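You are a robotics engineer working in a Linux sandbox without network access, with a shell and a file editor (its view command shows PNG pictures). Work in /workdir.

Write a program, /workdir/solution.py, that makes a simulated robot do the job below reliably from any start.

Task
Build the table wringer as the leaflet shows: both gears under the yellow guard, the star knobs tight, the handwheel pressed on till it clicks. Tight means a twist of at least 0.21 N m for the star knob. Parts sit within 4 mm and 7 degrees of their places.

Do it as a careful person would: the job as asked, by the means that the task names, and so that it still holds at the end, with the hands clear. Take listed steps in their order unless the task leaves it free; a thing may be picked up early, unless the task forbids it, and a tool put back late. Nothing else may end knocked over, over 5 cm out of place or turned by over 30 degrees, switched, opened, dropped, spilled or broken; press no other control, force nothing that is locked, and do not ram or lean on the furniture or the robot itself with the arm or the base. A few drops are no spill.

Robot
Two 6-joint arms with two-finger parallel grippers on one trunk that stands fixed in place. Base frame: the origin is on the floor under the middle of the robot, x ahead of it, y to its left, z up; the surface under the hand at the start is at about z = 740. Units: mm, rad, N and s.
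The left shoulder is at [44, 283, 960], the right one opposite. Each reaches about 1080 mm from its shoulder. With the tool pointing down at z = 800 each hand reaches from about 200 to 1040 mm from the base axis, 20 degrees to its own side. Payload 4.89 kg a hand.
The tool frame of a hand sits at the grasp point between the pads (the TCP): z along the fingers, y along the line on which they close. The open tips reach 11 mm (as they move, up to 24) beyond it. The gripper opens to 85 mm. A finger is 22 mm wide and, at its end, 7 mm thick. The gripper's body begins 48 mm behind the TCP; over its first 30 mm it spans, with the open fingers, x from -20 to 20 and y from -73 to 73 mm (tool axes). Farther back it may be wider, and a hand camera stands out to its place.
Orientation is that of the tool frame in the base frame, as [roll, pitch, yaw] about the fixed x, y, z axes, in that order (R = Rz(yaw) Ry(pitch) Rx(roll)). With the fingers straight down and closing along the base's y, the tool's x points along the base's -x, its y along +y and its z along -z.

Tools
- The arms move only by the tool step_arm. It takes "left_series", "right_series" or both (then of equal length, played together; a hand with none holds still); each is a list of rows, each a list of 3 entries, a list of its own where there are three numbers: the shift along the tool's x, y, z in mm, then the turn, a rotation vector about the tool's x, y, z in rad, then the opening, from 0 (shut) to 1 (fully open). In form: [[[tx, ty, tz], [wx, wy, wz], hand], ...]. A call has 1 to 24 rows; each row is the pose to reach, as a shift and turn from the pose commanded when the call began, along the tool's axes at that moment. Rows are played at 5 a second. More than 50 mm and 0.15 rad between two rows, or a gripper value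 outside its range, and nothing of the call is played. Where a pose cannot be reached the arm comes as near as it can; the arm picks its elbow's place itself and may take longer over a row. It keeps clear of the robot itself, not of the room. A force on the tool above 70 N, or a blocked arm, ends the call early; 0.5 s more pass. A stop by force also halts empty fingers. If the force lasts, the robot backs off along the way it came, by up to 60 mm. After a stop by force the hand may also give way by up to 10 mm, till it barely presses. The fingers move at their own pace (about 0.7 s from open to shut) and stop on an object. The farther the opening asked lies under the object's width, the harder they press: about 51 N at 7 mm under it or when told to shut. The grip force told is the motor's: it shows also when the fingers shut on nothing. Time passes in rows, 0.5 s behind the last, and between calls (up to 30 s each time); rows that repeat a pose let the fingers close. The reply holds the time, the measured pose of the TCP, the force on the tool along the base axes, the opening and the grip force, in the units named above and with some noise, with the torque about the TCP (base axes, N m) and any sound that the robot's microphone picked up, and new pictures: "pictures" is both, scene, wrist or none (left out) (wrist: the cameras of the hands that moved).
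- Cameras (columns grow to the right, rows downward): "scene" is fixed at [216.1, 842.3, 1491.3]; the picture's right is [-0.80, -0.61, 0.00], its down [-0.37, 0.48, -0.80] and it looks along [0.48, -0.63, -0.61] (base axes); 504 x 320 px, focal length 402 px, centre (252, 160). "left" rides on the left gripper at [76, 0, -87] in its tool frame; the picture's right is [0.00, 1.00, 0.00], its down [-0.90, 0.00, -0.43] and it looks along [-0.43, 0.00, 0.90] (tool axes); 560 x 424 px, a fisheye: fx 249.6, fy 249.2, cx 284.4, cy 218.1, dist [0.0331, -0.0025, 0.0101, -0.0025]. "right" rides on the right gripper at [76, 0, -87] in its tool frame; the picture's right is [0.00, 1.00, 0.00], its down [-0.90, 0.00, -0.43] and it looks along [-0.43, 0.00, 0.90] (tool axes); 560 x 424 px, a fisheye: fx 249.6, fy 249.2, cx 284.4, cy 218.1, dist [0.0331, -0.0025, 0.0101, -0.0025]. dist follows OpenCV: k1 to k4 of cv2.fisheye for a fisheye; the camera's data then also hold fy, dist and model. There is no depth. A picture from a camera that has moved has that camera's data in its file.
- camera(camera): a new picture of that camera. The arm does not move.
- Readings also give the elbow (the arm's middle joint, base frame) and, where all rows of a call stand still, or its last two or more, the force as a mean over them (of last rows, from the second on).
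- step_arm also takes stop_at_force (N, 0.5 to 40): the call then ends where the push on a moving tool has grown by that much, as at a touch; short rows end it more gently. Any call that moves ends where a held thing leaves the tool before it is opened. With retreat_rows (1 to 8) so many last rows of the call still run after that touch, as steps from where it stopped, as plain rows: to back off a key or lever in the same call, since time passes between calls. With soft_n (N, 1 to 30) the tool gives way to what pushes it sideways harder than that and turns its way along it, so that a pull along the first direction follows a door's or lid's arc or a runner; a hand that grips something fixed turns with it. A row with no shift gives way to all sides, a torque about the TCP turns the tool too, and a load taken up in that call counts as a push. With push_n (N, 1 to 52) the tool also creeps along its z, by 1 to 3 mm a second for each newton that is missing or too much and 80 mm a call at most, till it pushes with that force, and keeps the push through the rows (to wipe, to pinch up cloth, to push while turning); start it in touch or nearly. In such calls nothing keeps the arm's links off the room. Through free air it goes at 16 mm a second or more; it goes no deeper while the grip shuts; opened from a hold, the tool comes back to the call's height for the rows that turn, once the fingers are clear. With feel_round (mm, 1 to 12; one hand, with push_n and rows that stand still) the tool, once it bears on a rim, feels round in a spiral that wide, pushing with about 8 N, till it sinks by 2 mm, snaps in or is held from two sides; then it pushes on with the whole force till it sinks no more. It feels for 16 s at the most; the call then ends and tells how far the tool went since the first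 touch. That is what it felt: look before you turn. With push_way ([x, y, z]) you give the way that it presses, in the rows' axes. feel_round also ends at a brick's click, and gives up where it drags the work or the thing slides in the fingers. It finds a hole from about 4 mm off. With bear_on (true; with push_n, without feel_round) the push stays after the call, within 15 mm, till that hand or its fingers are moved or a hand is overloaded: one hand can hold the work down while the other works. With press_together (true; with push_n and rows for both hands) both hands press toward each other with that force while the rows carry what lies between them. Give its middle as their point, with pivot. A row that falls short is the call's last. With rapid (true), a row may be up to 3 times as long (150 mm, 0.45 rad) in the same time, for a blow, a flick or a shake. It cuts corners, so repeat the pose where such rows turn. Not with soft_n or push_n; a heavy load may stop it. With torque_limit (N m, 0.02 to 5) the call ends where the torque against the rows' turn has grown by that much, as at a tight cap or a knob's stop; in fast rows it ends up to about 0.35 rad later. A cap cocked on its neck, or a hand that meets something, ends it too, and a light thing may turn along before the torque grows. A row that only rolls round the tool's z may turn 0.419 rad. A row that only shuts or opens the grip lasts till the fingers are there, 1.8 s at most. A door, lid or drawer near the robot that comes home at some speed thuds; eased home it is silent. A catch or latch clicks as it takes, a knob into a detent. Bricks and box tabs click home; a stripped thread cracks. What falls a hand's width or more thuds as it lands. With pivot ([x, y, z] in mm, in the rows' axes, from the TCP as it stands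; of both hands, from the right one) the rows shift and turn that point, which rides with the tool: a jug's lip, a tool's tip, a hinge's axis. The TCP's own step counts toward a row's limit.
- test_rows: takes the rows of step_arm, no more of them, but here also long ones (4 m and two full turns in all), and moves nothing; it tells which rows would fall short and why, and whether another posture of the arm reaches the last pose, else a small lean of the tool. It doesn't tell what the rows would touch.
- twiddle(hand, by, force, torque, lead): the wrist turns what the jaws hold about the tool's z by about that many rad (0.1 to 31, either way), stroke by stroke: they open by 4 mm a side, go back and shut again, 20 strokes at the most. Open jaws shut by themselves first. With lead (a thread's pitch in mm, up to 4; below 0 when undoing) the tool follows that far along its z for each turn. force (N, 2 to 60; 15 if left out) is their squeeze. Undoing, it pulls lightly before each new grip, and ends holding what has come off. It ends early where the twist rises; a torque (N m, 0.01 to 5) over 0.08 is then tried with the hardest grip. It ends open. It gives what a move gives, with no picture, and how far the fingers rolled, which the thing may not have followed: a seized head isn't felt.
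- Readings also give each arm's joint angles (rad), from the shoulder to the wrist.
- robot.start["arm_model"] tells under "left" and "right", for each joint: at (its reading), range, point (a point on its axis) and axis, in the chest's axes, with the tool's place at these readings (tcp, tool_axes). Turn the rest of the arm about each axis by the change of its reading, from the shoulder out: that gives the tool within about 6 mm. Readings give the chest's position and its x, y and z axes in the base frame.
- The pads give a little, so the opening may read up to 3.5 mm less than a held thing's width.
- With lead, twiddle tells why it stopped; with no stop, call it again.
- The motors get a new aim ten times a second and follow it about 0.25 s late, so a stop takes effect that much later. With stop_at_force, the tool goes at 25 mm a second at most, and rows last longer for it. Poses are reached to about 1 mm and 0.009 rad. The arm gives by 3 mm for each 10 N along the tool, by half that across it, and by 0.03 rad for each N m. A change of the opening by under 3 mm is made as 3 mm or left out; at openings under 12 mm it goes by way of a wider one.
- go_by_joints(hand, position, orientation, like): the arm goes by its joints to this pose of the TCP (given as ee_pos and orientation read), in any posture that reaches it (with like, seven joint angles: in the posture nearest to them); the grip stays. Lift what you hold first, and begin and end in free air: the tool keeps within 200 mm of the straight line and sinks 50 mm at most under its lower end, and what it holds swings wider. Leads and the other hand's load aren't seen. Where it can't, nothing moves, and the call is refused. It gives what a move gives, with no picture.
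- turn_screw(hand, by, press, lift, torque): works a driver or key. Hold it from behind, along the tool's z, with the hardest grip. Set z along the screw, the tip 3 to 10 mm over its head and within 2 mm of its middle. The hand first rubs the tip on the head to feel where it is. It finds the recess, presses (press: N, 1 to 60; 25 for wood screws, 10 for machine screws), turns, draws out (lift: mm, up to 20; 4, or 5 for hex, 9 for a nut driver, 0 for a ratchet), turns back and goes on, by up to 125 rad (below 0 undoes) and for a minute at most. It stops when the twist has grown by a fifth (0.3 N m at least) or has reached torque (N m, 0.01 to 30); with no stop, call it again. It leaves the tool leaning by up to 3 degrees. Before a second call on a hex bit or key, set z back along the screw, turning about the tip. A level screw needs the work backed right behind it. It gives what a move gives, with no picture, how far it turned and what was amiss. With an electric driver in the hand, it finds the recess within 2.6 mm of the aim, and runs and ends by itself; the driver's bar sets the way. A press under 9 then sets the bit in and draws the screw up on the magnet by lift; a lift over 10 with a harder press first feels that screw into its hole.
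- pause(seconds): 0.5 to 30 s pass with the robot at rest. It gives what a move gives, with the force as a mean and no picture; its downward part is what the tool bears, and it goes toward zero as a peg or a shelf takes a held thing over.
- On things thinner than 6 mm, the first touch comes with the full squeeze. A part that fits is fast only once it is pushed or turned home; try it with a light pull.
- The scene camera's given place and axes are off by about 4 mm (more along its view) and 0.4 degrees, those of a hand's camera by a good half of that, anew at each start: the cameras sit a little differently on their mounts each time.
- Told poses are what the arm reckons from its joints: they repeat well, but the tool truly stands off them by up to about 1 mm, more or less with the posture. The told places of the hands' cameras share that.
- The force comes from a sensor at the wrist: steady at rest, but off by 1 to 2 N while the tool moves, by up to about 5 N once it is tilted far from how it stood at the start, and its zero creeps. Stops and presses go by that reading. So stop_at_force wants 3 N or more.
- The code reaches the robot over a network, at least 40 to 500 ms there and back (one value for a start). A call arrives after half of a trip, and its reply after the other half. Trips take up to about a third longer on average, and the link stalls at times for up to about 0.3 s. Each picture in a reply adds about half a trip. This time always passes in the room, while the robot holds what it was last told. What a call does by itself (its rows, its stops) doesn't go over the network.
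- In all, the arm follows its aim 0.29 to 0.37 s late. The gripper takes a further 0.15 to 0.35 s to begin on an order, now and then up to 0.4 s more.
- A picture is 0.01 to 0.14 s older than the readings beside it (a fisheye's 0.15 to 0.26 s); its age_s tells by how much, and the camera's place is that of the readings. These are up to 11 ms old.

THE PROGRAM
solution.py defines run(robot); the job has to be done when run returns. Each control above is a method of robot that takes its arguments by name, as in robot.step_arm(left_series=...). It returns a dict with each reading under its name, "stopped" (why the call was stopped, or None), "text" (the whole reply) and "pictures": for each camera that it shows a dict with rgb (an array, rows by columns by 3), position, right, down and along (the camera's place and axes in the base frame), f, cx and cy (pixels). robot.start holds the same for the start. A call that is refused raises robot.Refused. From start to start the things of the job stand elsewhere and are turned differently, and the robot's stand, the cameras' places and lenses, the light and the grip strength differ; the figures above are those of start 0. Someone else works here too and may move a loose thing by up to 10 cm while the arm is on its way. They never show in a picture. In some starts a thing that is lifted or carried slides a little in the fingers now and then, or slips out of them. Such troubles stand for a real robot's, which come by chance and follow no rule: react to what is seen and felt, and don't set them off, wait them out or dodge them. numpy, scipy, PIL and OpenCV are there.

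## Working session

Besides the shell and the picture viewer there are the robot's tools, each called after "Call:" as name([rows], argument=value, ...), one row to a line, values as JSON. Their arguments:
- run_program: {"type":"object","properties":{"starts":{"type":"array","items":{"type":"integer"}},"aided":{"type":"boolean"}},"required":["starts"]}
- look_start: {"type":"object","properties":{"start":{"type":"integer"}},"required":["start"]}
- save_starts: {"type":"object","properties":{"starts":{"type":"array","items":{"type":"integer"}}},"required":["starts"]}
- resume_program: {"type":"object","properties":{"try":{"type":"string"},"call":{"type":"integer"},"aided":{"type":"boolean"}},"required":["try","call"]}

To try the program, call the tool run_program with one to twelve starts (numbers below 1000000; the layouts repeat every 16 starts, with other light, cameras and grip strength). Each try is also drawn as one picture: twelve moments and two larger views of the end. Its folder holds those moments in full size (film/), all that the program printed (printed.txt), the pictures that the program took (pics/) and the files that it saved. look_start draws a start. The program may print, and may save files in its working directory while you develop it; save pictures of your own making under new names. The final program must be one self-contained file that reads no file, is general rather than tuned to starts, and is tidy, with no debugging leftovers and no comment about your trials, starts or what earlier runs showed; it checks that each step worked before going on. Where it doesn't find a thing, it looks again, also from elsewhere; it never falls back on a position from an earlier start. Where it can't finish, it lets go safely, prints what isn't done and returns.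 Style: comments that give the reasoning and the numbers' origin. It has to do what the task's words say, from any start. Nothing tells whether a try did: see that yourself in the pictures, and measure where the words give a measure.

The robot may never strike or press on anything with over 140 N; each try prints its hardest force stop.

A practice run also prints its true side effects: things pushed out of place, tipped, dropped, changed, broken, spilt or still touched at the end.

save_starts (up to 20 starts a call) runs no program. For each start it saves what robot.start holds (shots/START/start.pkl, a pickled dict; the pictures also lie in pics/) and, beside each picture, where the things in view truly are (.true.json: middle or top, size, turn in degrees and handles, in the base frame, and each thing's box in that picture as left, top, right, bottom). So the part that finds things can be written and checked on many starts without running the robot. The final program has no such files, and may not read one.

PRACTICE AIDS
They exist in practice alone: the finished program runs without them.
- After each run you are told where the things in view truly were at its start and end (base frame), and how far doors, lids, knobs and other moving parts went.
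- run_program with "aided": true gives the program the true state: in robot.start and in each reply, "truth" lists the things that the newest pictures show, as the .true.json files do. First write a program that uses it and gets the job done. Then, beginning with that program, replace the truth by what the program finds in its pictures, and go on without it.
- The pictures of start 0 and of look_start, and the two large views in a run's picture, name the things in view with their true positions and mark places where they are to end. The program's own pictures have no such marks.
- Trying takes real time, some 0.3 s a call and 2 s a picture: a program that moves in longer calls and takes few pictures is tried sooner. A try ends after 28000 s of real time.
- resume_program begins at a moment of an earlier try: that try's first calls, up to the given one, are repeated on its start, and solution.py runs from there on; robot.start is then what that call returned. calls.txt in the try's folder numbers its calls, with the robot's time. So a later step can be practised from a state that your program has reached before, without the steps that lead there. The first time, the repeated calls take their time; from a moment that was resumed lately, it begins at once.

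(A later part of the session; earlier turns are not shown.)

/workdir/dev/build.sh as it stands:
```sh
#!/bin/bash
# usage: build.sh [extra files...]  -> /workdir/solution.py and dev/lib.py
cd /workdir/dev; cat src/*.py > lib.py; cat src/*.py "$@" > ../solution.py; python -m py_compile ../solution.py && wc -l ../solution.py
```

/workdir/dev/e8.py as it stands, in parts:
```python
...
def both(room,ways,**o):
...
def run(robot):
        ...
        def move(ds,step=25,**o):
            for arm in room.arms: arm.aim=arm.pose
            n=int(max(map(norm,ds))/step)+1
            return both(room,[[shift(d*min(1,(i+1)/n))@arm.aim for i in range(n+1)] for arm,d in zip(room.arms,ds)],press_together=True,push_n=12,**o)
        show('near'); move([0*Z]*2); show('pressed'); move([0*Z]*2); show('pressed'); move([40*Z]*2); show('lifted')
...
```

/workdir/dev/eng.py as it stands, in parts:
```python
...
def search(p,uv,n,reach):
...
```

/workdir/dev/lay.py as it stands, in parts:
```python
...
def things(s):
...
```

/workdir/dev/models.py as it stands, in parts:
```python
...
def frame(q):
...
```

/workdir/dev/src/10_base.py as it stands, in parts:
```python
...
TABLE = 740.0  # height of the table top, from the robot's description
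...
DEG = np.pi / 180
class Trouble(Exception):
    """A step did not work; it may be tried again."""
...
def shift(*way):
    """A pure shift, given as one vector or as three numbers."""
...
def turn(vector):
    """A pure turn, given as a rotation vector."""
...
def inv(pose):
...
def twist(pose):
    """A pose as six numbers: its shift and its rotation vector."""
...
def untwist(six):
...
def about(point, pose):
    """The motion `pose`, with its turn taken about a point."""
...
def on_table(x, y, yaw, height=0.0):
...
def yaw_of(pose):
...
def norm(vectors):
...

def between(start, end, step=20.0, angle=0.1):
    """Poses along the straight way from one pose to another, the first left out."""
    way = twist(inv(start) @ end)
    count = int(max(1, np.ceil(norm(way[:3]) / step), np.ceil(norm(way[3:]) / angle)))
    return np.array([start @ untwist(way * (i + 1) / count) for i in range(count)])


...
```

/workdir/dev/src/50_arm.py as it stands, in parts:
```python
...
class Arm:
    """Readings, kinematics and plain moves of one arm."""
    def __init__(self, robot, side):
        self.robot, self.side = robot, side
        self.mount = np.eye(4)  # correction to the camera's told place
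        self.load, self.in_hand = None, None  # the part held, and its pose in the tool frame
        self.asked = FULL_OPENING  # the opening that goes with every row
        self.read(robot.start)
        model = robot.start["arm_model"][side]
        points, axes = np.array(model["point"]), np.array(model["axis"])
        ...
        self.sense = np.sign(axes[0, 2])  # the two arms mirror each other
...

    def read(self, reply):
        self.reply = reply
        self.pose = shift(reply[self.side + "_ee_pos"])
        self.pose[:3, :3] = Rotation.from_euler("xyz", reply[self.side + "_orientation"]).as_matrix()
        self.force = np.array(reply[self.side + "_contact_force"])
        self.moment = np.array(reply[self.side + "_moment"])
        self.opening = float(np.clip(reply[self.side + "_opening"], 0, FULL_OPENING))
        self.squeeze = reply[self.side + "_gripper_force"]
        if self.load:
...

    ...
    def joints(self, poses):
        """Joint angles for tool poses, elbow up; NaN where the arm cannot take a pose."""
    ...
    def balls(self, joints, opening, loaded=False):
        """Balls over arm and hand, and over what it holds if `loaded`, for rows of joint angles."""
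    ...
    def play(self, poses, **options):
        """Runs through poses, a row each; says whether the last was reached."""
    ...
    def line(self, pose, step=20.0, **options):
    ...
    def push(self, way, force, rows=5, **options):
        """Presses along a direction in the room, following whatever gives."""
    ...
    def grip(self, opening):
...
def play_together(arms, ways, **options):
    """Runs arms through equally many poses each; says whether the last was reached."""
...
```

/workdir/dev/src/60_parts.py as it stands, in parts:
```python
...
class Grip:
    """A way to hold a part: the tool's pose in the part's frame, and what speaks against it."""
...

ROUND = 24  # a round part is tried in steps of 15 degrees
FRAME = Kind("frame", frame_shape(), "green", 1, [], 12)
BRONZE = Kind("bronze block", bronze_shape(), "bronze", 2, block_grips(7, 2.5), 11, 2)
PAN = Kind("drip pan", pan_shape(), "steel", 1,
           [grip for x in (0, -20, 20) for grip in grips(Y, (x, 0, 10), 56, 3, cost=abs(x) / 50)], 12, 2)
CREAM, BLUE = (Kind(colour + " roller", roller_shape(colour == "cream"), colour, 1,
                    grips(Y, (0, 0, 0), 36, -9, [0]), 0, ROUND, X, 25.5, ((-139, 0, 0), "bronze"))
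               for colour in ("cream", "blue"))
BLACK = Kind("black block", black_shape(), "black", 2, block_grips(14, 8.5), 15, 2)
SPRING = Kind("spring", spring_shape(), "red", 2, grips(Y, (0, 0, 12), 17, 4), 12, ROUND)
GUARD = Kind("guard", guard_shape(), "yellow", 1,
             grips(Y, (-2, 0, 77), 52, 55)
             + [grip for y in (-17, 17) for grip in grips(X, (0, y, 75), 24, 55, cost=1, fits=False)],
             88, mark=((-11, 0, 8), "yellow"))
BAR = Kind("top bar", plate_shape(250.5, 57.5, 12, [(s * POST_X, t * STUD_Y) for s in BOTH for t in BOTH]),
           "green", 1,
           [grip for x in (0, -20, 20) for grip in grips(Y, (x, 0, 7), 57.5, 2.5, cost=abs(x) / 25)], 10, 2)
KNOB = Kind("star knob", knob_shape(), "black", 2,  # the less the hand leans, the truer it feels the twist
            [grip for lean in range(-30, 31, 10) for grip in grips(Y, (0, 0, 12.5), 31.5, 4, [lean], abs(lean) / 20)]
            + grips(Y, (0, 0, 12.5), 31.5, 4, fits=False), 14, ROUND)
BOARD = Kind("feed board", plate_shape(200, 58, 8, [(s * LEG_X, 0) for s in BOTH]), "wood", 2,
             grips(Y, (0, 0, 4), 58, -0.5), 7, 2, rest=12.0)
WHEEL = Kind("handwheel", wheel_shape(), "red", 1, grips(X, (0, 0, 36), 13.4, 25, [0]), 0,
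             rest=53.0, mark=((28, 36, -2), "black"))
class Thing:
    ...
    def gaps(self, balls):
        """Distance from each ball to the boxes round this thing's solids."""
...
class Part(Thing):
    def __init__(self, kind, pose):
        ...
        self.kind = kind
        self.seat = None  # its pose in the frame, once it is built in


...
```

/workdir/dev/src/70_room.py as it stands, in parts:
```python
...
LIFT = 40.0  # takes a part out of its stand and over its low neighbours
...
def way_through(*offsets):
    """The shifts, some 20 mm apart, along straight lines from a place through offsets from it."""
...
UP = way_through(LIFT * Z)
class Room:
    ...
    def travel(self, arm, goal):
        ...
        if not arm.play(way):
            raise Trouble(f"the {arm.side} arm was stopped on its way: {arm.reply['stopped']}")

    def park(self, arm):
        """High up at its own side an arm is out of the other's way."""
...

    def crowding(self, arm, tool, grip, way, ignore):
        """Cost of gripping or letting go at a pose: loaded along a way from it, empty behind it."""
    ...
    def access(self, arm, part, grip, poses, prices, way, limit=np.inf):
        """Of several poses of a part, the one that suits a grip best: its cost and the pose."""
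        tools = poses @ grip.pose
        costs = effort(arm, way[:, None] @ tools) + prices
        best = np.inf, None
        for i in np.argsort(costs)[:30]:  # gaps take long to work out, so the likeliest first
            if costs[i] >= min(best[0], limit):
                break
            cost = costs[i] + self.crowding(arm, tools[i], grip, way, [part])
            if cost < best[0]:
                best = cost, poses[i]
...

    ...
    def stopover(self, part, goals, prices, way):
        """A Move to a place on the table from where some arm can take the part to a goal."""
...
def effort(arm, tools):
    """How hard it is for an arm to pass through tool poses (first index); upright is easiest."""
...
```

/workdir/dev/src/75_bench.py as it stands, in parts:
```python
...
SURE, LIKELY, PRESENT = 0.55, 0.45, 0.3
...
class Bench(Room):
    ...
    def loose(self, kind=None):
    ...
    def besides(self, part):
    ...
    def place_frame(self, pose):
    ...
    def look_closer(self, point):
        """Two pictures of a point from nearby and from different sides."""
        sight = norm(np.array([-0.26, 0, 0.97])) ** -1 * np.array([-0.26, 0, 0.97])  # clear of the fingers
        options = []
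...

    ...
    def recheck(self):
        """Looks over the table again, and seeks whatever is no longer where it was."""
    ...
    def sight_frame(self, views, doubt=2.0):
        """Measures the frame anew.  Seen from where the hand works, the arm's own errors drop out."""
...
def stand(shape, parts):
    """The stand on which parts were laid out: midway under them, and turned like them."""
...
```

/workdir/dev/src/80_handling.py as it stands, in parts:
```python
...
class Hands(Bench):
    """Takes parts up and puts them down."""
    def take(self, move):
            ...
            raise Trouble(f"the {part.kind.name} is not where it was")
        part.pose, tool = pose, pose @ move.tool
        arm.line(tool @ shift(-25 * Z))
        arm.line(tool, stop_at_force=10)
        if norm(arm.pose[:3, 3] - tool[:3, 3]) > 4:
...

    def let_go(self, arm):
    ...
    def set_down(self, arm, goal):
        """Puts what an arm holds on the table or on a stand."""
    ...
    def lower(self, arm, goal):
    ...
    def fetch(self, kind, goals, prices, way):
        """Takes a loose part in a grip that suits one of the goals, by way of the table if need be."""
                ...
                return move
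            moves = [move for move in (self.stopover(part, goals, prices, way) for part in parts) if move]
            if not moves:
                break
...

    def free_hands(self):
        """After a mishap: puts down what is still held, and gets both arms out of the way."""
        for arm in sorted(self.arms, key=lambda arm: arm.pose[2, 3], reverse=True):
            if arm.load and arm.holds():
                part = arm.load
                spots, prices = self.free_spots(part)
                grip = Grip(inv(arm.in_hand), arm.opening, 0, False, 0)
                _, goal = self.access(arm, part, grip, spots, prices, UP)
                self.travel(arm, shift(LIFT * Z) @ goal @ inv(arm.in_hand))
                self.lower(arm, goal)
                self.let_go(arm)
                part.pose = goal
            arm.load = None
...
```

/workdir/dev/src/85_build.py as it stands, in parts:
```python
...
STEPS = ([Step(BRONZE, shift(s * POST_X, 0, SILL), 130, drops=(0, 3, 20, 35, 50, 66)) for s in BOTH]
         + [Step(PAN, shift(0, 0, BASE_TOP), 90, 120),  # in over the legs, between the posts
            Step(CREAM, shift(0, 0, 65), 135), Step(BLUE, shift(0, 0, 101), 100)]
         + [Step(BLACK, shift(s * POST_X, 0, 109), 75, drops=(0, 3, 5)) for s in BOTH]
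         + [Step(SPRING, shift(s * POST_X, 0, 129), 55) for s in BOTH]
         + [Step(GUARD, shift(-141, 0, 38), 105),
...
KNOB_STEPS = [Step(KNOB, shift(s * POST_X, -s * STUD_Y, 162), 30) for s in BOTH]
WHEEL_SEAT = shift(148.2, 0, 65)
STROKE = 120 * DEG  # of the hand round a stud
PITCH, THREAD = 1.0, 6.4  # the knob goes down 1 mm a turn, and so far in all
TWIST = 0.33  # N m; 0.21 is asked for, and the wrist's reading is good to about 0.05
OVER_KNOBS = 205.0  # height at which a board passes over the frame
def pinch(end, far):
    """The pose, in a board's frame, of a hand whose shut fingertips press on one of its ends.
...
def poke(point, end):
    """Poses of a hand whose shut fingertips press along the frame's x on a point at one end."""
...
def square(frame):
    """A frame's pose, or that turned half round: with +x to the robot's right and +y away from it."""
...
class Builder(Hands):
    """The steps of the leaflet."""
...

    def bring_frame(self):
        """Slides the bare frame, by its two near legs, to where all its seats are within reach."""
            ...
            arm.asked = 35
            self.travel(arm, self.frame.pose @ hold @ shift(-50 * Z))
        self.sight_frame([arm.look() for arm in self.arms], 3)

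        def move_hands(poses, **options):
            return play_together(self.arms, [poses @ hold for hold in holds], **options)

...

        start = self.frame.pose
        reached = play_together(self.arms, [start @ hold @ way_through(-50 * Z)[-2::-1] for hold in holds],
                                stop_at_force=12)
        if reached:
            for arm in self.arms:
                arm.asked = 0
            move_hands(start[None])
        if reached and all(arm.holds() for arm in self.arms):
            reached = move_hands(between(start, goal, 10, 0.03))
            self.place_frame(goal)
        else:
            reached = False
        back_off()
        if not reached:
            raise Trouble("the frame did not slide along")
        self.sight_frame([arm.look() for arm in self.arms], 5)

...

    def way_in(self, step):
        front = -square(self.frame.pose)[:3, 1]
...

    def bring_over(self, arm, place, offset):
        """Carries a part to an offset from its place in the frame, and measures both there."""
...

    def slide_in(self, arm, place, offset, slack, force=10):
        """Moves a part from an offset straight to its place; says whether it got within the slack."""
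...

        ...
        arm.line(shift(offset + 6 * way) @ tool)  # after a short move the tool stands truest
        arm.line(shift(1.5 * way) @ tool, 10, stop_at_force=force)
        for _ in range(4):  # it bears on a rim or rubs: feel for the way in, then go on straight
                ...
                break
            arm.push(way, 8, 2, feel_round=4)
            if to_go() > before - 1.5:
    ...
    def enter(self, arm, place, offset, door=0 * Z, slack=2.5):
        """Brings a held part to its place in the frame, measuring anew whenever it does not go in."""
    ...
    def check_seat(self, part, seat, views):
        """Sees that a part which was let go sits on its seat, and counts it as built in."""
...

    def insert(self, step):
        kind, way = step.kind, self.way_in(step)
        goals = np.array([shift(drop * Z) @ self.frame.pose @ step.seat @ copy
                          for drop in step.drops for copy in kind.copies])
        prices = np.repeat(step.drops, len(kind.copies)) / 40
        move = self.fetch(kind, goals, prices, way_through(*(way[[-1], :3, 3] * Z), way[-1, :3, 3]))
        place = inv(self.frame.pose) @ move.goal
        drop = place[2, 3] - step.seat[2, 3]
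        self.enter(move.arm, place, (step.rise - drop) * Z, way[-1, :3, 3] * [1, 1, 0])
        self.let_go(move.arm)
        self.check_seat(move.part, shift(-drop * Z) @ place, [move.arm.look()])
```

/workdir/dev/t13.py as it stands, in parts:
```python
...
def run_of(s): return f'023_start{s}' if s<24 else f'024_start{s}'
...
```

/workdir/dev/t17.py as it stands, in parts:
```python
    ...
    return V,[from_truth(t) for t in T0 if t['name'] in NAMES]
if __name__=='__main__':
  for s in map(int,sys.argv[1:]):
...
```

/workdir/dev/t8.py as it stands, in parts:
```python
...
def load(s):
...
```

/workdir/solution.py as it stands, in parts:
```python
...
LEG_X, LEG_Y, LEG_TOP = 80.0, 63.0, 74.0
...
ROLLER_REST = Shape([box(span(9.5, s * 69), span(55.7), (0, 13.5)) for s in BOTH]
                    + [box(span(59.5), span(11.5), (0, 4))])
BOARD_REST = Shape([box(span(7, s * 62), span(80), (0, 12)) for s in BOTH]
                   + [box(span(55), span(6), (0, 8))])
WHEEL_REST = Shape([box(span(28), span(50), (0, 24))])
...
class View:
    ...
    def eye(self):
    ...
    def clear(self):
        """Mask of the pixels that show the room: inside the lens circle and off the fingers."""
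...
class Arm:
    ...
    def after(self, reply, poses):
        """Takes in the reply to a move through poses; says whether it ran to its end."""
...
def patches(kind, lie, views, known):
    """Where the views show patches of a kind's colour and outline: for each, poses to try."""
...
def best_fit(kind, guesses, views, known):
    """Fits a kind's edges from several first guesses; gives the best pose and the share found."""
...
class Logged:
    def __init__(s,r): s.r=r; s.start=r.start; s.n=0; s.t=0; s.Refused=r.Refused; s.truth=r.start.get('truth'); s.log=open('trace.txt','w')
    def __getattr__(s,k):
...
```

```bash
cd /workdir/dev; python - <<'E'
p='src/10_base.py'; s=open(p).read()
s=s.replace('''def between(start, end, step=20.0, angle=0.1):''','''def between(start, end, step=20.0, angle=0.1, count=None):''')
s=s.replace("    count = int(max(1,","    count = count or int(max(1,")
s=s.replace('''def between(''','''def unit(vector):
    return np.asarray(vector) / norm(vector)


def between(''')
open(p,'w').write(s)

p='src/50_arm.py'; s=open(p).read()
s=s.replace('''        self.read(robot.start)
''','''        self.clicks = 0  # how many were heard during this arm's moves
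        self.read(robot.start)
''')
s=s.replace('''        self.reply = reply
''','''        self.stopped = reply.get("stopped")
        self.clicks += any(sound in str(reply.get("heard")) for sound in ("snap", "click"))
''')
open(p,'w').write(s)

p='src/60_parts.py'; s=open(p).read()
s=s.replace('''        self.seat = None  # its''','''        self.taken_from = pose  # where it last stood by itself
        self.seat = None  # its''')
open(p,'w').write(s)

p='src/70_room.py'; s=open(p).read()
s=s.replace("{arm.reply['stopped']}","{arm.stopped}")
s=s.replace('''        """Of several poses of a part, the one that suits a grip best: its cost and the pose."""
        tools = poses @ grip.pose
        costs = effort(arm, way[:, None] @ tools) + prices
''','''        """Of several poses of a part, the one that suits a grip best: its cost and the pose.

        `way` holds the motions, in the room, that the part makes from there: one row for
        all poses, or one for each.
        """
        tools = poses @ grip.pose
        ways = np.broadcast_to(way.reshape(len(way), -1, 4, 4), (len(way), len(poses), 4, 4))
        costs = effort(arm, ways @ tools) + prices
''').replace("self.crowding(arm, tools[i], grip, way, [part])","self.crowding(arm, tools[i], grip, ways[:, i], [part])")
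s=s.replace('''    def park(self, arm):''','''    def both(self, ways, opening, **options):
        for arm in self.arms:
            arm.asked = opening
        return play_together(self.arms, ways, **options)

    def park(self, arm):''')
open(p,'w').write(s)

p='src/75_bench.py'; s=open(p).read()
s=s.replace("norm(np.array([-0.26, 0, 0.97])) ** -1 * np.array([-0.26, 0, 0.97])  # clear of the fingers","unit([-0.26, 0, 0.97])  # in the tool frame: near the picture's middle, clear of the fingers")
open(p,'w').write(s)

p='src/80_handling.py'; s=open(p).read()
s=s.replace("        part.pose, tool = pose, pose @ move.tool\n","        part.pose = part.taken_from = pose\n        tool = pose @ move.tool\n")
s=s.replace("            moves = [move for move in (self.stopover(part, goals, prices, way) for part in parts) if move]\n",
"            # Rollers and the wheel would not stay where they are put.\n            moves = [self.stopover(part, goals, prices, way) for part in parts if not kind.rest]\n            moves = [move for move in moves if move]\n")
a=s.index('    def free_hands')
s=s[:a]+'''    def free_hands(self):
        """Puts back whatever is still held, and gets both arms out of the way."""
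        for arm in sorted(self.arms, key=lambda arm: arm.load is None):
            part = arm.load
            if part and arm.holds():
                self.travel(arm, shift(LIFT * Z) @ part.taken_from @ inv(arm.in_hand))
                self.lower(arm, part.taken_from)
                self.let_go(arm)
            if part:
                arm.load, part.pose = None, part.taken_from
            self.park(arm)
'''
open(p,'w').write(s)

p='src/85_build.py'; s=open(p).read()
a=s.index('        def move_hands'); b=s.index('        self.sight_frame([arm.look() for arm in self.arms], 5)')
s=s[:a]+'''        start = self.frame.pose
        try:
            if not self.both([between(arm.pose, start @ hold, count=4) for arm, hold in zip(self.arms, holds)],
                             35, stop_at_force=12):
                raise Trouble("the fingers met something at the frame's legs")
            self.both([[arm.pose] for arm in self.arms], 0)
            if not all(arm.holds() for arm in self.arms):
                raise Trouble("the fingers missed the frame's legs")
            if not self.both([between(start, goal, 10, 0.03) @ hold for hold in holds], 0):
                self.place_frame(on_table(*(self.left.pose @ inv(holds[0]))[:2, 3], yaw_of(start)))
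                raise Trouble("the frame did not slide along")
            self.place_frame(goal)
        finally:
            self.both([[arm.pose] for arm in self.arms], 35)
            self.both([between(arm.pose, arm.pose @ shift(-50 * Z), count=3) for arm in self.arms], 35)
'''+s[b:]
s=s.replace("self.frame.pose @ hold @ shift(-50 * Z))\n        self.sight_frame([arm.look() for arm in self.arms], 3)\n\n","self.frame.pose @ hold @ shift(-50 * Z))\n        self.sight_frame([arm.look() for arm in self.arms], 3)\n")
a=s.index('    def way_in('); b=s.index('    def bring_over')
s=s[:a]+s[b:]
s=s.replace("def slide_in(self, arm, place, offset, slack, force=10):","def slide_in(self, arm, place, offset, slack):").replace("stop_at_force=force","stop_at_force=10").replace("arm.push(way, 8, 2, feel_round=4)","arm.push(way, 10, 2, feel_round=4)")
a=s.index('    def insert(self')
s=s[:a]+'''    def insert(self, step):
        drops = np.repeat(step.drops, len(step.kind.copies))
        goals = np.array([shift(drop * Z) @ self.frame.pose @ step.seat @ copy
                          for drop in step.drops for copy in step.kind.copies])
        door = -step.door * square(self.frame.pose)[:3, 1]
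        ways = np.repeat(way_through(step.rise * Z, step.rise * Z + door)[:, None], len(goals), 1)
        ways[..., 2, 3] = np.maximum(0, ways[..., 2, 3] - drops)
        move = self.fetch(step.kind, goals, drops / 40, ways)
        place = inv(self.frame.pose) @ move.goal
        drop = place[2, 3] - step.seat[2, 3]
        self.enter(move.arm, place, (step.rise - drop) * Z, door)
        self.let_go(move.arm)
        self.check_seat(move.part, shift(-drop * Z) @ place, [move.arm.look()])

    # ---- the star knobs

    def fit_knob(self, step):
        seat = self.frame.pose @ step.seat
        way = np.vstack([way_through(step.rise * Z),
                         [about(seat[:3, 3], turn(-angle * Z)) for angle in np.linspace(0, STROKE, 5)]])
        move = self.fetch(KNOB, seat @ KNOB.copies, 0, way)
        arm, knob = move.arm, move.part
        place = inv(self.frame.pose) @ move.goal
        self.enter(arm, shift(THREAD * Z) @ place, (step.rise - THREAD) * Z)
        arm.push(-Z, 6)  # so that the thread takes
        arm.load, knob.seat = None, place
        try:
            self.tighten(arm, knob.pose[:3, 3])
        finally:
            self.let_go(arm)
        self.check_seat(knob, place, [arm.look()])

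    def tighten(self, arm, axis):
        """Screws a knob down by strokes round its stud; unlike the wrist's roll, they allow a leaning hand."""
        first, turned, running = arm.pose, 0.0, []

        def tool(angle):
            sunk = min(THREAD, turned * PITCH / (2 * np.pi))
            return shift(-sunk * Z) @ about(axis, turn(-angle * Z)) @ first

        def torque():
            return arm.moment[2] + np.cross((arm.pose[:3, 3] - axis) / 1000, arm.force)[2]

        def stroke(opening, angles):
            arm.asked = opening
            if not arm.play([arm.pose] + [tool(angle) for angle in angles], rapid=True):
                raise Trouble(f"the hand was stopped at the star knob: {arm.stopped}")

        angles = np.linspace(0, STROKE, 7)
        for _ in range(32):  # 18 strokes bring it down
            stroke(KNOB_WIDTH - 2, [*angles[1:], STROKE])  # so light a grip slips before harm is done
            turned += STROKE
            running.append(torque())
            stroke(KNOB_WIDTH + 10, angles[-2::-1])
            if running[-1] > np.median(running) + 0.13 or len(running) > 21:
                arm.play([arm.pose] * 3)
                zero = torque()
                arm.grip(0)
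                for _ in range(14):
                    arm.play([about(axis, turn(-0.025 * Z)) @ arm.pose] * 3)
                    if torque() - zero >= TWIST:
                        return
                stroke(KNOB_WIDTH + 10, [0])
        raise Trouble("the star knob does not get tight")

    # ---- the feed boards

    def lay_on_rest(self, holds):
        """Brings a board to the rollers' rest, now empty, where both hands get at its ends."""
        rest, shut = square(self.rest.pose), Grip(np.eye(4), 0, 0, False, 0)
        # Across the rest a board lies firmly on any two of its four ribs.
        spots = np.array([rest @ shift(along, across, 13.5) for along in range(-30, 31, 15)
                          for across in (-32, 0, 32)])
        prices = np.array([norm(spot[:2, 3] - rest[:2, 3]) / 100 + sum(
            self.crowding(arm, spot @ hold, shut, way_through(25 * (arm.sense * spot[:3, 0] + Z)), self.loose(BOARD))
            for arm, hold in zip(self.arms, holds)) for spot in spots])
        for board in self.loose(BOARD):
            if norm(board.pose[:2, 3] - rest[:2, 3]) < 60:  # left there by an earlier try
                return board
        move = self.fetch(BOARD, (spots[:, None] @ BOARD.copies).reshape(-1, 4, 4), np.repeat(prices, 2), UP)
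        self.set_down(move.arm, move.goal)
        return move.part

    def fit_board(self, far):
        holds = [pinch(arm.sense, far) for arm in self.arms]
        board = self.lay_on_rest(holds)
        board.pose = square(board.pose)
        for arm, hold in sorted(zip(self.arms, holds), key=lambda pair: pair[0].pose[2, 3]):
            arm.asked = 0
            self.travel(arm, board.pose @ shift(arm.sense * 25, 0, 25) @ hold)
        board.pose, found = fit(board.shape, board.pose, [arm.look() for arm in self.arms],
                                [3, 3, 1, 0.002, 0.002, 0.03], (8, 6, 4, 3, 2, 1.5), self.besides(board))
        if found < LIKELY:
            raise Trouble("the feed board is not where it was put")
        seat = inv(self.frame.pose) @ square(self.frame.pose) @ shift(0, LEG_Y if far else -LEG_Y, LEG_TOP)
        pair = Pair(self, board, holds)
        try:
            pair.close()
            pair.carry(self.frame.pose @ seat @ shift(0, 2 if far else -2, 32), OVER_KNOBS if far else 110)
            pair.thread(seat)
        except Trouble:
            pair.put_back(OVER_KNOBS if far else 110)
            raise
        finally:
            pair.open()
        self.check_seat(board, seat, [arm.look() for arm in self.arms])
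        for arm in self.arms:
            self.park(arm)

    # ---- the handwheel

    def hang_wheel(self):
        """Slides the wheel onto its shaft; turned by 50 degrees or so, the hand clears the post."""
        out = self.frame.pose[:3, 0]
        goals = np.array([self.frame.pose @ WHEEL_SEAT @ turn(angle * DEG * X) for angle in range(-70, 71, 10)])
        move = self.fetch(WHEEL, goals, 0, way_through(45 * out))
        place = inv(self.frame.pose) @ move.goal
        for arm in self.arms:
            arm.clicks = 0
        self.enter(move.arm, place, 28 * out, 17 * out, slack=4)
        self.let_go(move.arm)
        self.check_seat(move.part, place, [move.arm.look()])

    def touch(self, arm, point, end):
        """Brings an arm's shut fingertips, along the frame's x, against a point at one end of it."""
        out, shut = end * self.frame.pose[:3, 0], Grip(np.eye(4), 0, 0, False, 0)
        cost, tool = self.access(arm, None, shut, shift(12 * out) @ self.frame.pose @ poke(point, end), 0,
                                 way_through(30 * out))
        if tool is None:
            raise Trouble("the hands cannot get at both ends of the frame")
        arm.asked = 0
        self.travel(arm, shift(30 * out) @ tool)
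        arm.line(tool)
        if arm.line(shift(-18 * out) @ tool, 4, stop_at_force=5):
            arm.line(shift(30 * out) @ tool)
            raise Trouble("the fingertips did not meet the wringer")

    def press_wheel(self):
        """One hand backs the frame, which would slide at about 40 N; the other presses on the hub."""
        out = self.frame.pose[:3, 0]
        backing, pressing = self.arms if out[1] < 0 else self.arms[::-1]
        if any(arm.clicks for arm in self.arms):
            return
        self.park(backing)
        self.touch(pressing, carry(WHEEL_SEAT, 6.7 * X), 1)
        try:
            self.touch(backing, (-157.5, 0, 32), -1)
            for force in (16, 23, 30, 37, 44, 51):
                pressing.push(-out, force)
                if pressing.clicks:
                    return
            raise Trouble("the handwheel does not click")
        finally:
            for arm, end in (pressing, 1), (backing, -1):
                arm.line(shift(40 * end * out) @ arm.pose)

    # ---- all of it

    def attempt(self, job):
        """Does one step.  After a mishap it frees the hands, looks over the table and tries again."""
        for number in range(5):
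            try:
                if number:
                    self.free_hands()
                    if self.near_edge < np.inf:
                        self.recheck()
                job()
                return True
            except (Trouble, self.robot.Refused) as trouble:
                print("Trouble:", trouble)
        return False

    def jobs(self):
        return ([("finding the parts", self.survey), ("placing the frame", self.bring_frame)]
                + [(step.kind.name, functools.partial(self.insert, step)) for step in STEPS]
                + [(step.kind.name, functools.partial(self.fit_knob, step)) for step in KNOB_STEPS]
                + [("far feed board", functools.partial(self.fit_board, True)),
                   ("near feed board", functools.partial(self.fit_board, False)),
                   ("handwheel", self.hang_wheel), ("pressing the handwheel on", self.press_wheel)])


class Pair:
    """Both hands, with a board between their shut fingertips."""

    def __init__(self, bench, board, holds):
        self.bench, self.arms, self.board = bench, bench.arms, board
        self.start, self.holds = board.pose, holds
        self.in_hands = [inv(hold) for hold in holds]
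        self.holes = [arm.sense * LEG_X * X for arm in self.arms]

    def points(self):
        """Where the board's two holes are, each by the reckoning of the arm next to it."""
        return np.array([carry(arm.pose @ in_hand, hole)
                         for arm, in_hand, hole in zip(self.arms, self.in_hands, self.holes)])

    def pressing(self):
        left, right = self.points()
        return abs(norm(right - left) - 2 * LEG_X) < 8 and all(
            arm.sense * arm.force @ unit(right - left) > 5 for arm in self.arms)

    def press(self, ways):
        self.bench.both(ways, 0, press_together=True, push_n=12)

    def close(self):
        self.bench.both([between(arm.pose, self.start @ shift(arm.sense * 4 * X) @ hold, count=3)
                         for arm, hold in zip(self.arms, self.holds)], 0)
        for _ in range(2):  # a call closes the hands by some 7 mm each
            self.press([[arm.pose] * 2 for arm in self.arms])
        if not self.pressing():
            raise Trouble("the hands did not meet the feed board")

    def move(self, targets, step=25.0):
        """Takes the two holes to two points, with the hands moving as one body."""
        now = self.points()
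        start = shift(now.mean(0))
        end = shift(targets.mean(0)) @ turn(np.cross(unit(now[1] - now[0]), unit(targets[1] - targets[0])))
        way = between(start, end, step, 0.05)
        self.press([np.vstack([way, [end]]) @ inv(start) @ arm.pose for arm in self.arms])
        self.board.pose = self.arms[0].pose @ self.in_hands[0]
        if not self.pressing():
            raise Trouble("the feed board fell from between the hands")

    def carry(self, goal, height):
        """Up to a height over the table, across, and down to a pose."""
        targets = carry(goal, np.array(self.holes))
        for points in self.points(), targets:
            self.move(np.c_[points[:, :2], [TABLE + height] * 2])
            self.sight()
        self.move(targets)

    def sight(self):
        """Measures, for each hand, how the board lies before it; gives the pictures."""
        views, others = [arm.look() for arm in self.arms], self.bench.besides(self.board)
        for i, (arm, view) in enumerate(zip(self.arms, views)):
            guess = arm.pose @ self.in_hands[i]
            pose, found = fit(self.board.shape, guess, [view], [1.5, 1.5, 1.5, 0.05, 0.02, 0.02],
                              (6, 4, 3, 2, 1.5), others, axes=guess @ shift(arm.sense * 90, 0, 4))
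            if found >= PRESENT:
                self.in_hands[i], self.board.pose = inv(arm.pose) @ pose, pose
        return views

    def thread(self, seat):
        """Lowers the board over the pins of its two legs."""
        for nudge in (0, 0), (0, 1.5), (0, -1.5), (1.5, 0), (-1.5, 0):
            pins = []
            for view, hole in zip(self.sight(), self.holes):
                self.bench.sight_frame([view])
                pins.append(carry(self.bench.frame.pose @ seat, hole + [*nudge, 0]))
            pins = np.array(pins)
            self.move(pins + 16 * Z)
            self.move(pins + 14 * Z)  # the pins stand 11 mm high
            before = [arm.force[2] for arm in self.arms]
            self.move(pins + 7 * Z, 3)
            if all(arm.force[2] - zero < 4 for arm, zero in zip(self.arms, before)):
                self.move(pins - Z, 3)
                return
            self.move(pins + 32 * Z)
        raise Trouble("the feed board does not go over its pins")

    def put_back(self, height):
        if self.pressing():
            self.carry(self.start, height)
        self.board.pose = self.start

    def open(self):
        left, right = self.points()
        self.bench.both([between(arm.pose, shift(25 * arm.sense * unit(right - left) + 10 * Z) @ arm.pose, count=3)
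                         for arm in self.arms], 0)


def run(robot):
    builder = Builder(robot)
    jobs = builder.jobs()
    while jobs and builder.attempt(jobs[0][1]):
        print("Done:", jobs.pop(0)[0])
    builder.attempt(builder.free_hands)
    if jobs:
        print("Not done:", ", ".join(name for name, _ in jobs))
'''
s=s.replace("TWIST = 0.33","TWIST = 0.36")
s=s.replace("PITCH, THREAD = 1.0, 6.4","PITCH, THREAD = 1.0, 5.5")
open(p,'w').write(s)
p='src/60_parts.py'; s=open(p).read()
s=s.replace("31.5, 4","KNOB_WIDTH, 4").replace("ROUND = 24 ","KNOB_WIDTH = 31.5  # as the fingers read it, however they meet the lobes\nROUND = 24 ")
open(p,'w').write(s)
E
cat > dbg.py <<'E'

# ======================= development hooks (not part of the final program)
import pickle,sys,time,traceback
NAMES={'black pressure block':BLACK,'drip pan':PAN,'star knob':KNOB,'red spring':SPRING,'yellow gear guard':GUARD,'blue roller':BLUE,'bronze bearing block':BRONZE,'top bar':BAR,'feed board':BOARD,'cream roller':CREAM,'wringer frame':FRAME}
KINDS={k.name:k for k in list(NAMES.values())+[WHEEL]}
np.set_printoptions(precision=2,suppress=True,linewidth=200)
def from_truth(t):
    k=NAMES[t['name']]; yaw=t['yaw']*DEG-(np.pi/2 if 'roller' in t['name'] else 0)
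    P=on_table(*t['centre'][:2],yaw,k.rest); return Part(k,P@shift(-k.shape.middle*[1,1,0]))
def six(T): s=twist(T); return np.r_[s[:3],s[3:]/DEG].round(1).tolist()
ROOM=[]; TR=[None]
def log(*a):
    if TR[0] is None: TR[0]=open('trace.txt','w')
    print(*a,file=TR[0],flush=True)
class Logged:
    def __init__(s,r): s.r=r; s.start=r.start; s.n=0; s.t=0; s.Refused=r.Refused; s.truth=r.start.get('truth')
    def __getattr__(s,k):
        f=getattr(s.r,k)
        def g(**a):
            s.n+=1; o=f(**a); s.t=o.get('t',s.t); s.truth=o.get('truth',s.truth)
            if k=='camera': return o
            sides=[x for x in('left','right') if x+'_series' in a or a.get('hand')==x]
            opt=' '.join(f'{x[0]}{len(v)}' if 'series' in x else f'{x}={v}' for x,v in a.items() if x!='push_way')
            fr=sys._getframe(1); names=[]
            while fr and len(names)<2:
                if fr.f_code.co_name not in('play_together','play','line','both','press','w'): names.append(fr.f_code.co_name)
                fr=fr.f_back
            extra={x:v for x,v in o.items() if not x.startswith(('left_','right_','left joint','right joint','chest','pictures','truth','text','stopped','taken')) and x!='t'}
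            log(f"  {s.n} t={s.t} {'<'.join(names)} {opt} "+' '.join(f"p={o[x+'_ee_pos']} f={o[x+'_contact_force']} o={o[x+'_opening']} g={o[x+'_gripper_force']}"+(f" m={o[x+'_moment']}" if 'tighten' in names else '') for x in sides)+(f" STOP={str(o.get('stopped'))[:150]}" if o.get('stopped') else '')+(f' EXTRA={extra}' if extra else ''))
            return o
        return g
VIEWLOG=[]
_look=Arm.look
def look(arm):
    v=_look(arm); v.call=arm.robot.n
    VIEWLOG.append(dict(call=v.call,side=arm.side,tool=v.tool,opening=v.opening,mount=arm.mount,load=arm.load.kind.name if arm.load else None,in_hand=arm.in_hand,things=[(t.kind.name,t.pose) for t in ROOM[0].things if isinstance(t,Part)] if ROOM else []))
    pickle.dump(VIEWLOG,open('views.pkl','wb')); return v
Arm.look=look
_fit=fit
def fit(shape,pose,views,*a,**k):
    P,f=_fit(shape,pose,views,*a,**k); who=sys._getframe(1).f_code.co_name
    if who not in('<genexpr>','best_fit') and ROOM:
        log(f" FIT {who} {[x.name for x in KINDS.values() if x.shape is shape][0]} {[v.call for v in views]} {f:.2f} d={six(inv(pose)@P)}")
    return P,f
def wrap(cls,name,after):
    f=getattr(cls,name)
    def w(s,*a,**k):
        r=f(s,*a,**k); after(s,r,*a); return r
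    setattr(cls,name,w)
def _move(s,m,*a):
    if m: T=m.goal@inv(m.part.pose@turn(m.grip.skew*Z))@m.part.pose@m.tool; log(f" MOVE {m.part.kind.name} {m.arm.side} cost {m.cost:.1f} from {six(m.part.pose)} to {six(m.goal)} leans {np.degrees(np.arccos(-(m.part.pose@m.tool)[2,2])):.0f} {np.degrees(np.arccos(-T[2,2])):.0f} skew {m.grip.skew/DEG:.0f}")
_take=Hands.take
def take(s,m): _move(s,m); return _take(s,m)
Hands.take=take
wrap(Bench,'find',lambda s,r,k,v:log(f' FOUND {k.name} {six(r)} views {len(v)}'))
wrap(Builder,'station',lambda s,r:log(f' STATION {six(s.frame.pose)} -> {six(r[0])} clear {[p.kind.name for p in r[1]]}'))
wrap(Builder,'slide_in',lambda s,r,arm,place,*a:log(f' SLIDE {arm.load.kind.name} {r} {six(inv(s.frame.pose@place)@arm.load.pose)}'))
def _seat(s,r,part,*a):
    for t in s.robot.truth or []:
        if NAMES.get(t['name'],WHEEL if t['name']=='red handwheel' else None) is part.kind and norm(t['centre']-part.middle)<60: log(f" TRUTH {t['name']} {carry(inv(s.frame.pose),np.array(t['centre']))-carry(part.seat,part.shape.middle)} tilt {t['tilt']}")
wrap(Builder,'check_seat',_seat)
class _P(pickle.Pickler):
    def persistent_id(s,o):
        if isinstance(o,type) and globals().get(o.__name__) is o: return 'c'+o.__name__
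        if isinstance(o,Kind): return 'k'+o.name
        if isinstance(o,Logged): return 'robot'
        for k in KINDS.values():
            if o is k.shape: return 's'+k.name
def checkpoint(room):
    with open(f'state{room.robot.n}.pkl','wb') as f: _P(f).dump(room)
def restore(robot,run,n):
    robot=Logged(robot); robot.n=n
    class U(pickle.Unpickler):
        def persistent_load(s,i): return robot if i=='robot' else globals()[i[1:]] if i[0]=='c' else KINDS[i[1:]] if i[0]=='k' else KINDS[i[1:]].shape
    room=U(open(f'/workdir/runs/{run}/state{n}.pkl','rb')).load(); ROOM.append(room); return room
_init=Trouble.__init__
def _tinit(s,*a): _init(s,*a); log('TROUBLE',*a)
Trouble.__init__=_tinit
RESUME=None; LAST=99
def run(robot):
    if RESUME: b=restore(robot,*RESUME)
    else: b=Builder(Logged(robot)); b.done=0; ROOM.append(b)
    jobs=b.jobs(); t0=time.process_time()
    while b.done<min(LAST,len(jobs)):
        log('JOB',b.done,jobs[b.done][0],'call',b.robot.n,'t',b.robot.t,'cpu',round(time.process_time()-t0)); checkpoint(b)
        if not b.attempt(jobs[b.done][1]): print('Not done:',jobs[b.done][0],'call',b.robot.n); break
        b.done+=1
    b.attempt(b.free_hands); print('jobs done',b.done,'of',len(jobs))
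E
cat > mock.py <<'E'
# kinematic stand-in for the robot with perfect sight: tests the planning only
import sys,pickle,os; sys.path.insert(0,'/workdir')
import solution as S, numpy as np
from solution import *
from scipy.spatial.transform import Rotation
from lay import things
WH={}
class Mock:
    Refused=ZeroDivisionError
    def __init__(s,start): s.start=pickle.load(open(f'/workdir/shots/{start}/start.pkl','rb')); s.start['truth']=[]; s.t=0
    def step_arm(s,**k):
        o=dict(stopped=None,text='')
        for a in S.ROOM[0].arms:
            rows=k.get(a.side+'_series'); P=a.pose
            if rows:
                assert len(rows)<=24; last=a.pose; n=len(rows)
                for r in rows:
                    P=a.pose@untwist(np.r_[r[0],r[1]]); d=twist(inv(last)@P); last=P
                    m=3 if k.get("rapid") else 1; assert norm(d[:3])<=50*m and norm(d[3:])<=.15*m,d
                    if np.isnan(a.joints(P)).any(): log('UNREACHABLE',a.side,six(P))
                    elif 'press_together' in k or sys._getframe(3).f_code.co_name=='both':
                        g=S.ROOM[0].gaps(a,a.joints(P)[None],a.asked,S.ROOM[0].loose(BOARD)+[S.ROOM[0].frame]*(not S.ROOM[0].done>2),alone=True)[0]
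                        if g<4: log('GAP',a.side,round(g,1),six(P))
            op=a.asked
            fr=sys._getframe(1)
            while fr:
                if fr.f_code.co_name in('take','_take') and 'grip' in fr.f_locals: a.width=fr.f_locals['grip'].width
                if fr.f_code.co_name=='bring_frame' and 'holds' in fr.f_locals: a.width=13
                if fr.f_code.co_name=='touch' and k.get('stop_at_force'): o['stopped']='touch'
                if fr.f_code.co_name=='press_wheel' and k.get('push_n',0)>25: o['heard']='snap'
                fr=fr.f_back
            if op<getattr(a,'width',0): op=a.width
            o.update({a.side+'_ee_pos':P[:3,3].round(1).tolist(),a.side+'_orientation':Rotation.from_matrix(P[:3,:3]).as_euler('xyz').tolist(),a.side+'_contact_force':[0,0,0],a.side+'_moment':[0,0,0],a.side+'_opening':op,a.side+'_gripper_force':50})
        s.t+=.2*n+1; o['t']=round(s.t,1)
        return o
class V: call=0
Arm.look=lambda a:V()
S.fit=lambda shape,pose,*a,**k:(pose,.8)
Pair.pressing=lambda s:True
def tighten(s,arm,axis):
    for a in np.linspace(0,STROKE,7):
        if np.isnan(arm.joints(about(axis,turn(-a*Z))@arm.pose)).any(): log('UNREACHABLE stroke')
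Builder.tighten=tighten
def survey(s):
    s.things=[from_truth(t) for t in things(START) if t['name'] in NAMES]; s.frame=[t for t in s.things if t.kind is FRAME][0]
    s.things.append(Part(WHEEL,pickle.load(open('/workdir/dev/wheels.pkl','rb'))[START]))
    s.rest=stand(ROLLER_REST,s.loose(BLUE)+s.loose(CREAM)); s.things+=[s.rest,stand(BOARD_REST,s.loose(BOARD)),stand(WHEEL_REST,s.loose(WHEEL))]
    s.near_edge=min(t.balls[:,0].min() for t in s.things)
Builder.survey=survey
def attempt(s,job):
    try: job(); return True
    except Trouble as t: print('   TROUBLE',t); return False
Builder.attempt=attempt
if __name__=='__main__':
    import time
    for START in map(int,sys.argv[1:]):
        os.makedirs(f'/tmp/m{START}',exist_ok=True); os.chdir(f'/tmp/m{START}'); S.ROOM.clear(); S.TR[0]=None; t0=time.time(); S.run(Mock(START))
        L=open('trace.txt').read().splitlines(); import re
        print(START,*[l for l in L if 'STATION' in l],f'{time.time()-t0:.0f}s t={S.ROOM[0].robot.t}')
        print('    ',' '.join(f"{m[1].replace('star ','').replace('feed ','')[:4]}:{m[2][0]}{m[3]}/{m[4]}"+(f"d{float(m[0].split('to [')[1].split(',')[2])-776:.0f}" if 'bronze' in m[1] else '') for m in (re.search(r'MOVE (.*) (left|right) cost (\S+) .* leans \d+ (\d+).*',l) for l in L) if m))
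        for l in [l for l in L if l.startswith(('UNREACH','GAP'))][:4]: print('    ',l)
        sys.stdout.flush()
E
./build.sh dbg.py; cat > t21.py <<'E'
from t17 import *
W={}
for s in range(16,32):
    V=views(run_of(s)); R=[v for v in V if v.arm.side=='right']
    P,f=max([best_fit(WHEEL,g,R,[]) for g in patches(WHEEL,shift(Z*53),R,[])],key=lambda r:r[1]); W[s-16]=on_table(*P[:2,3],yaw_of(P),53); print(s,six(P),round(f,2))
pickle.dump(W,open('wheels.pkl','wb'))
E
python t21.py; time python mock.py 13
```

```text
1880 ../solution.py
16 [702.8, -195.9, 792.9, -0.0, -0.0, -88.4] 0.74
17 [798.3, -247.1, 792.6, -0.0, 0.0, -76.5] 0.63
18 [684.0, -219.9, 792.4, -0.0, -0.0, -92.3] 0.47
19 [677.8, -233.8, 792.9, -0.0, -0.0, -88.2] 0.57
20 [729.3, -197.6, 793.6, 0.0, 0.0, -88.0] 0.67
21 [734.3, -293.7, 792.2, -0.0, -0.0, -82.4] 0.56
22 [696.2, -223.3, 792.3, -0.0, -0.0, -76.3] 0.65
23 [708.9, -221.8, 792.1, -0.0, -0.0, -101.3] 0.73
24 [753.6, -254.2, 793.8, 0.0, 0.0, -93.2] 0.57
25 [774.7, -359.6, 793.5, 0.0, -0.0, -81.4] 0.56
26 [701.8, -285.9, 792.0, -0.0, -0.0, -86.3] 0.63
27 [677.3, -181.8, 793.8, -0.0, -0.0, -65.5] 0.67
28 [706.8, -333.3, 793.9, 0.0, 0.0, -81.0] 0.53
29 [700.0, -266.6, 792.2, -0.0, -0.0, -91.0] 0.79
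30 [680.2, -282.7, 793.1, -0.0, -0.0, -73.7] 0.58
31 [781.9, -213.3, 792.4, -0.0, -0.0, -98.7] 0.48
   TROUBLE no grip brings a handwheel to its place
Not done: handwheel call 219
jobs done 17 of 19
13  STATION [851.8, -39.0, 740.0, 0.0, 0.0, -87.0] -> [851.8, -39.0, 740.0, 0.0, 0.0, -87.0] clear [] 21s t=447.4
     bron:l4.0/10d66 bron:l9.6/42d-36 bron:l4.5/30d66 drip:l2.9/10 crea:l0.2/15 blue:r0.1/15 blac:r1.2/20 blac:r1.2/20 spri:l1.6/10 spri:r1.6/0 guar:l1.2/20 top :l1.0/20 knob:l1.9/10 knob:r2.3/20 boar:r4.5/20 boar:r3.2/20
real	0m21.279s
user	0m21.569s
sys	0m0.052s
```

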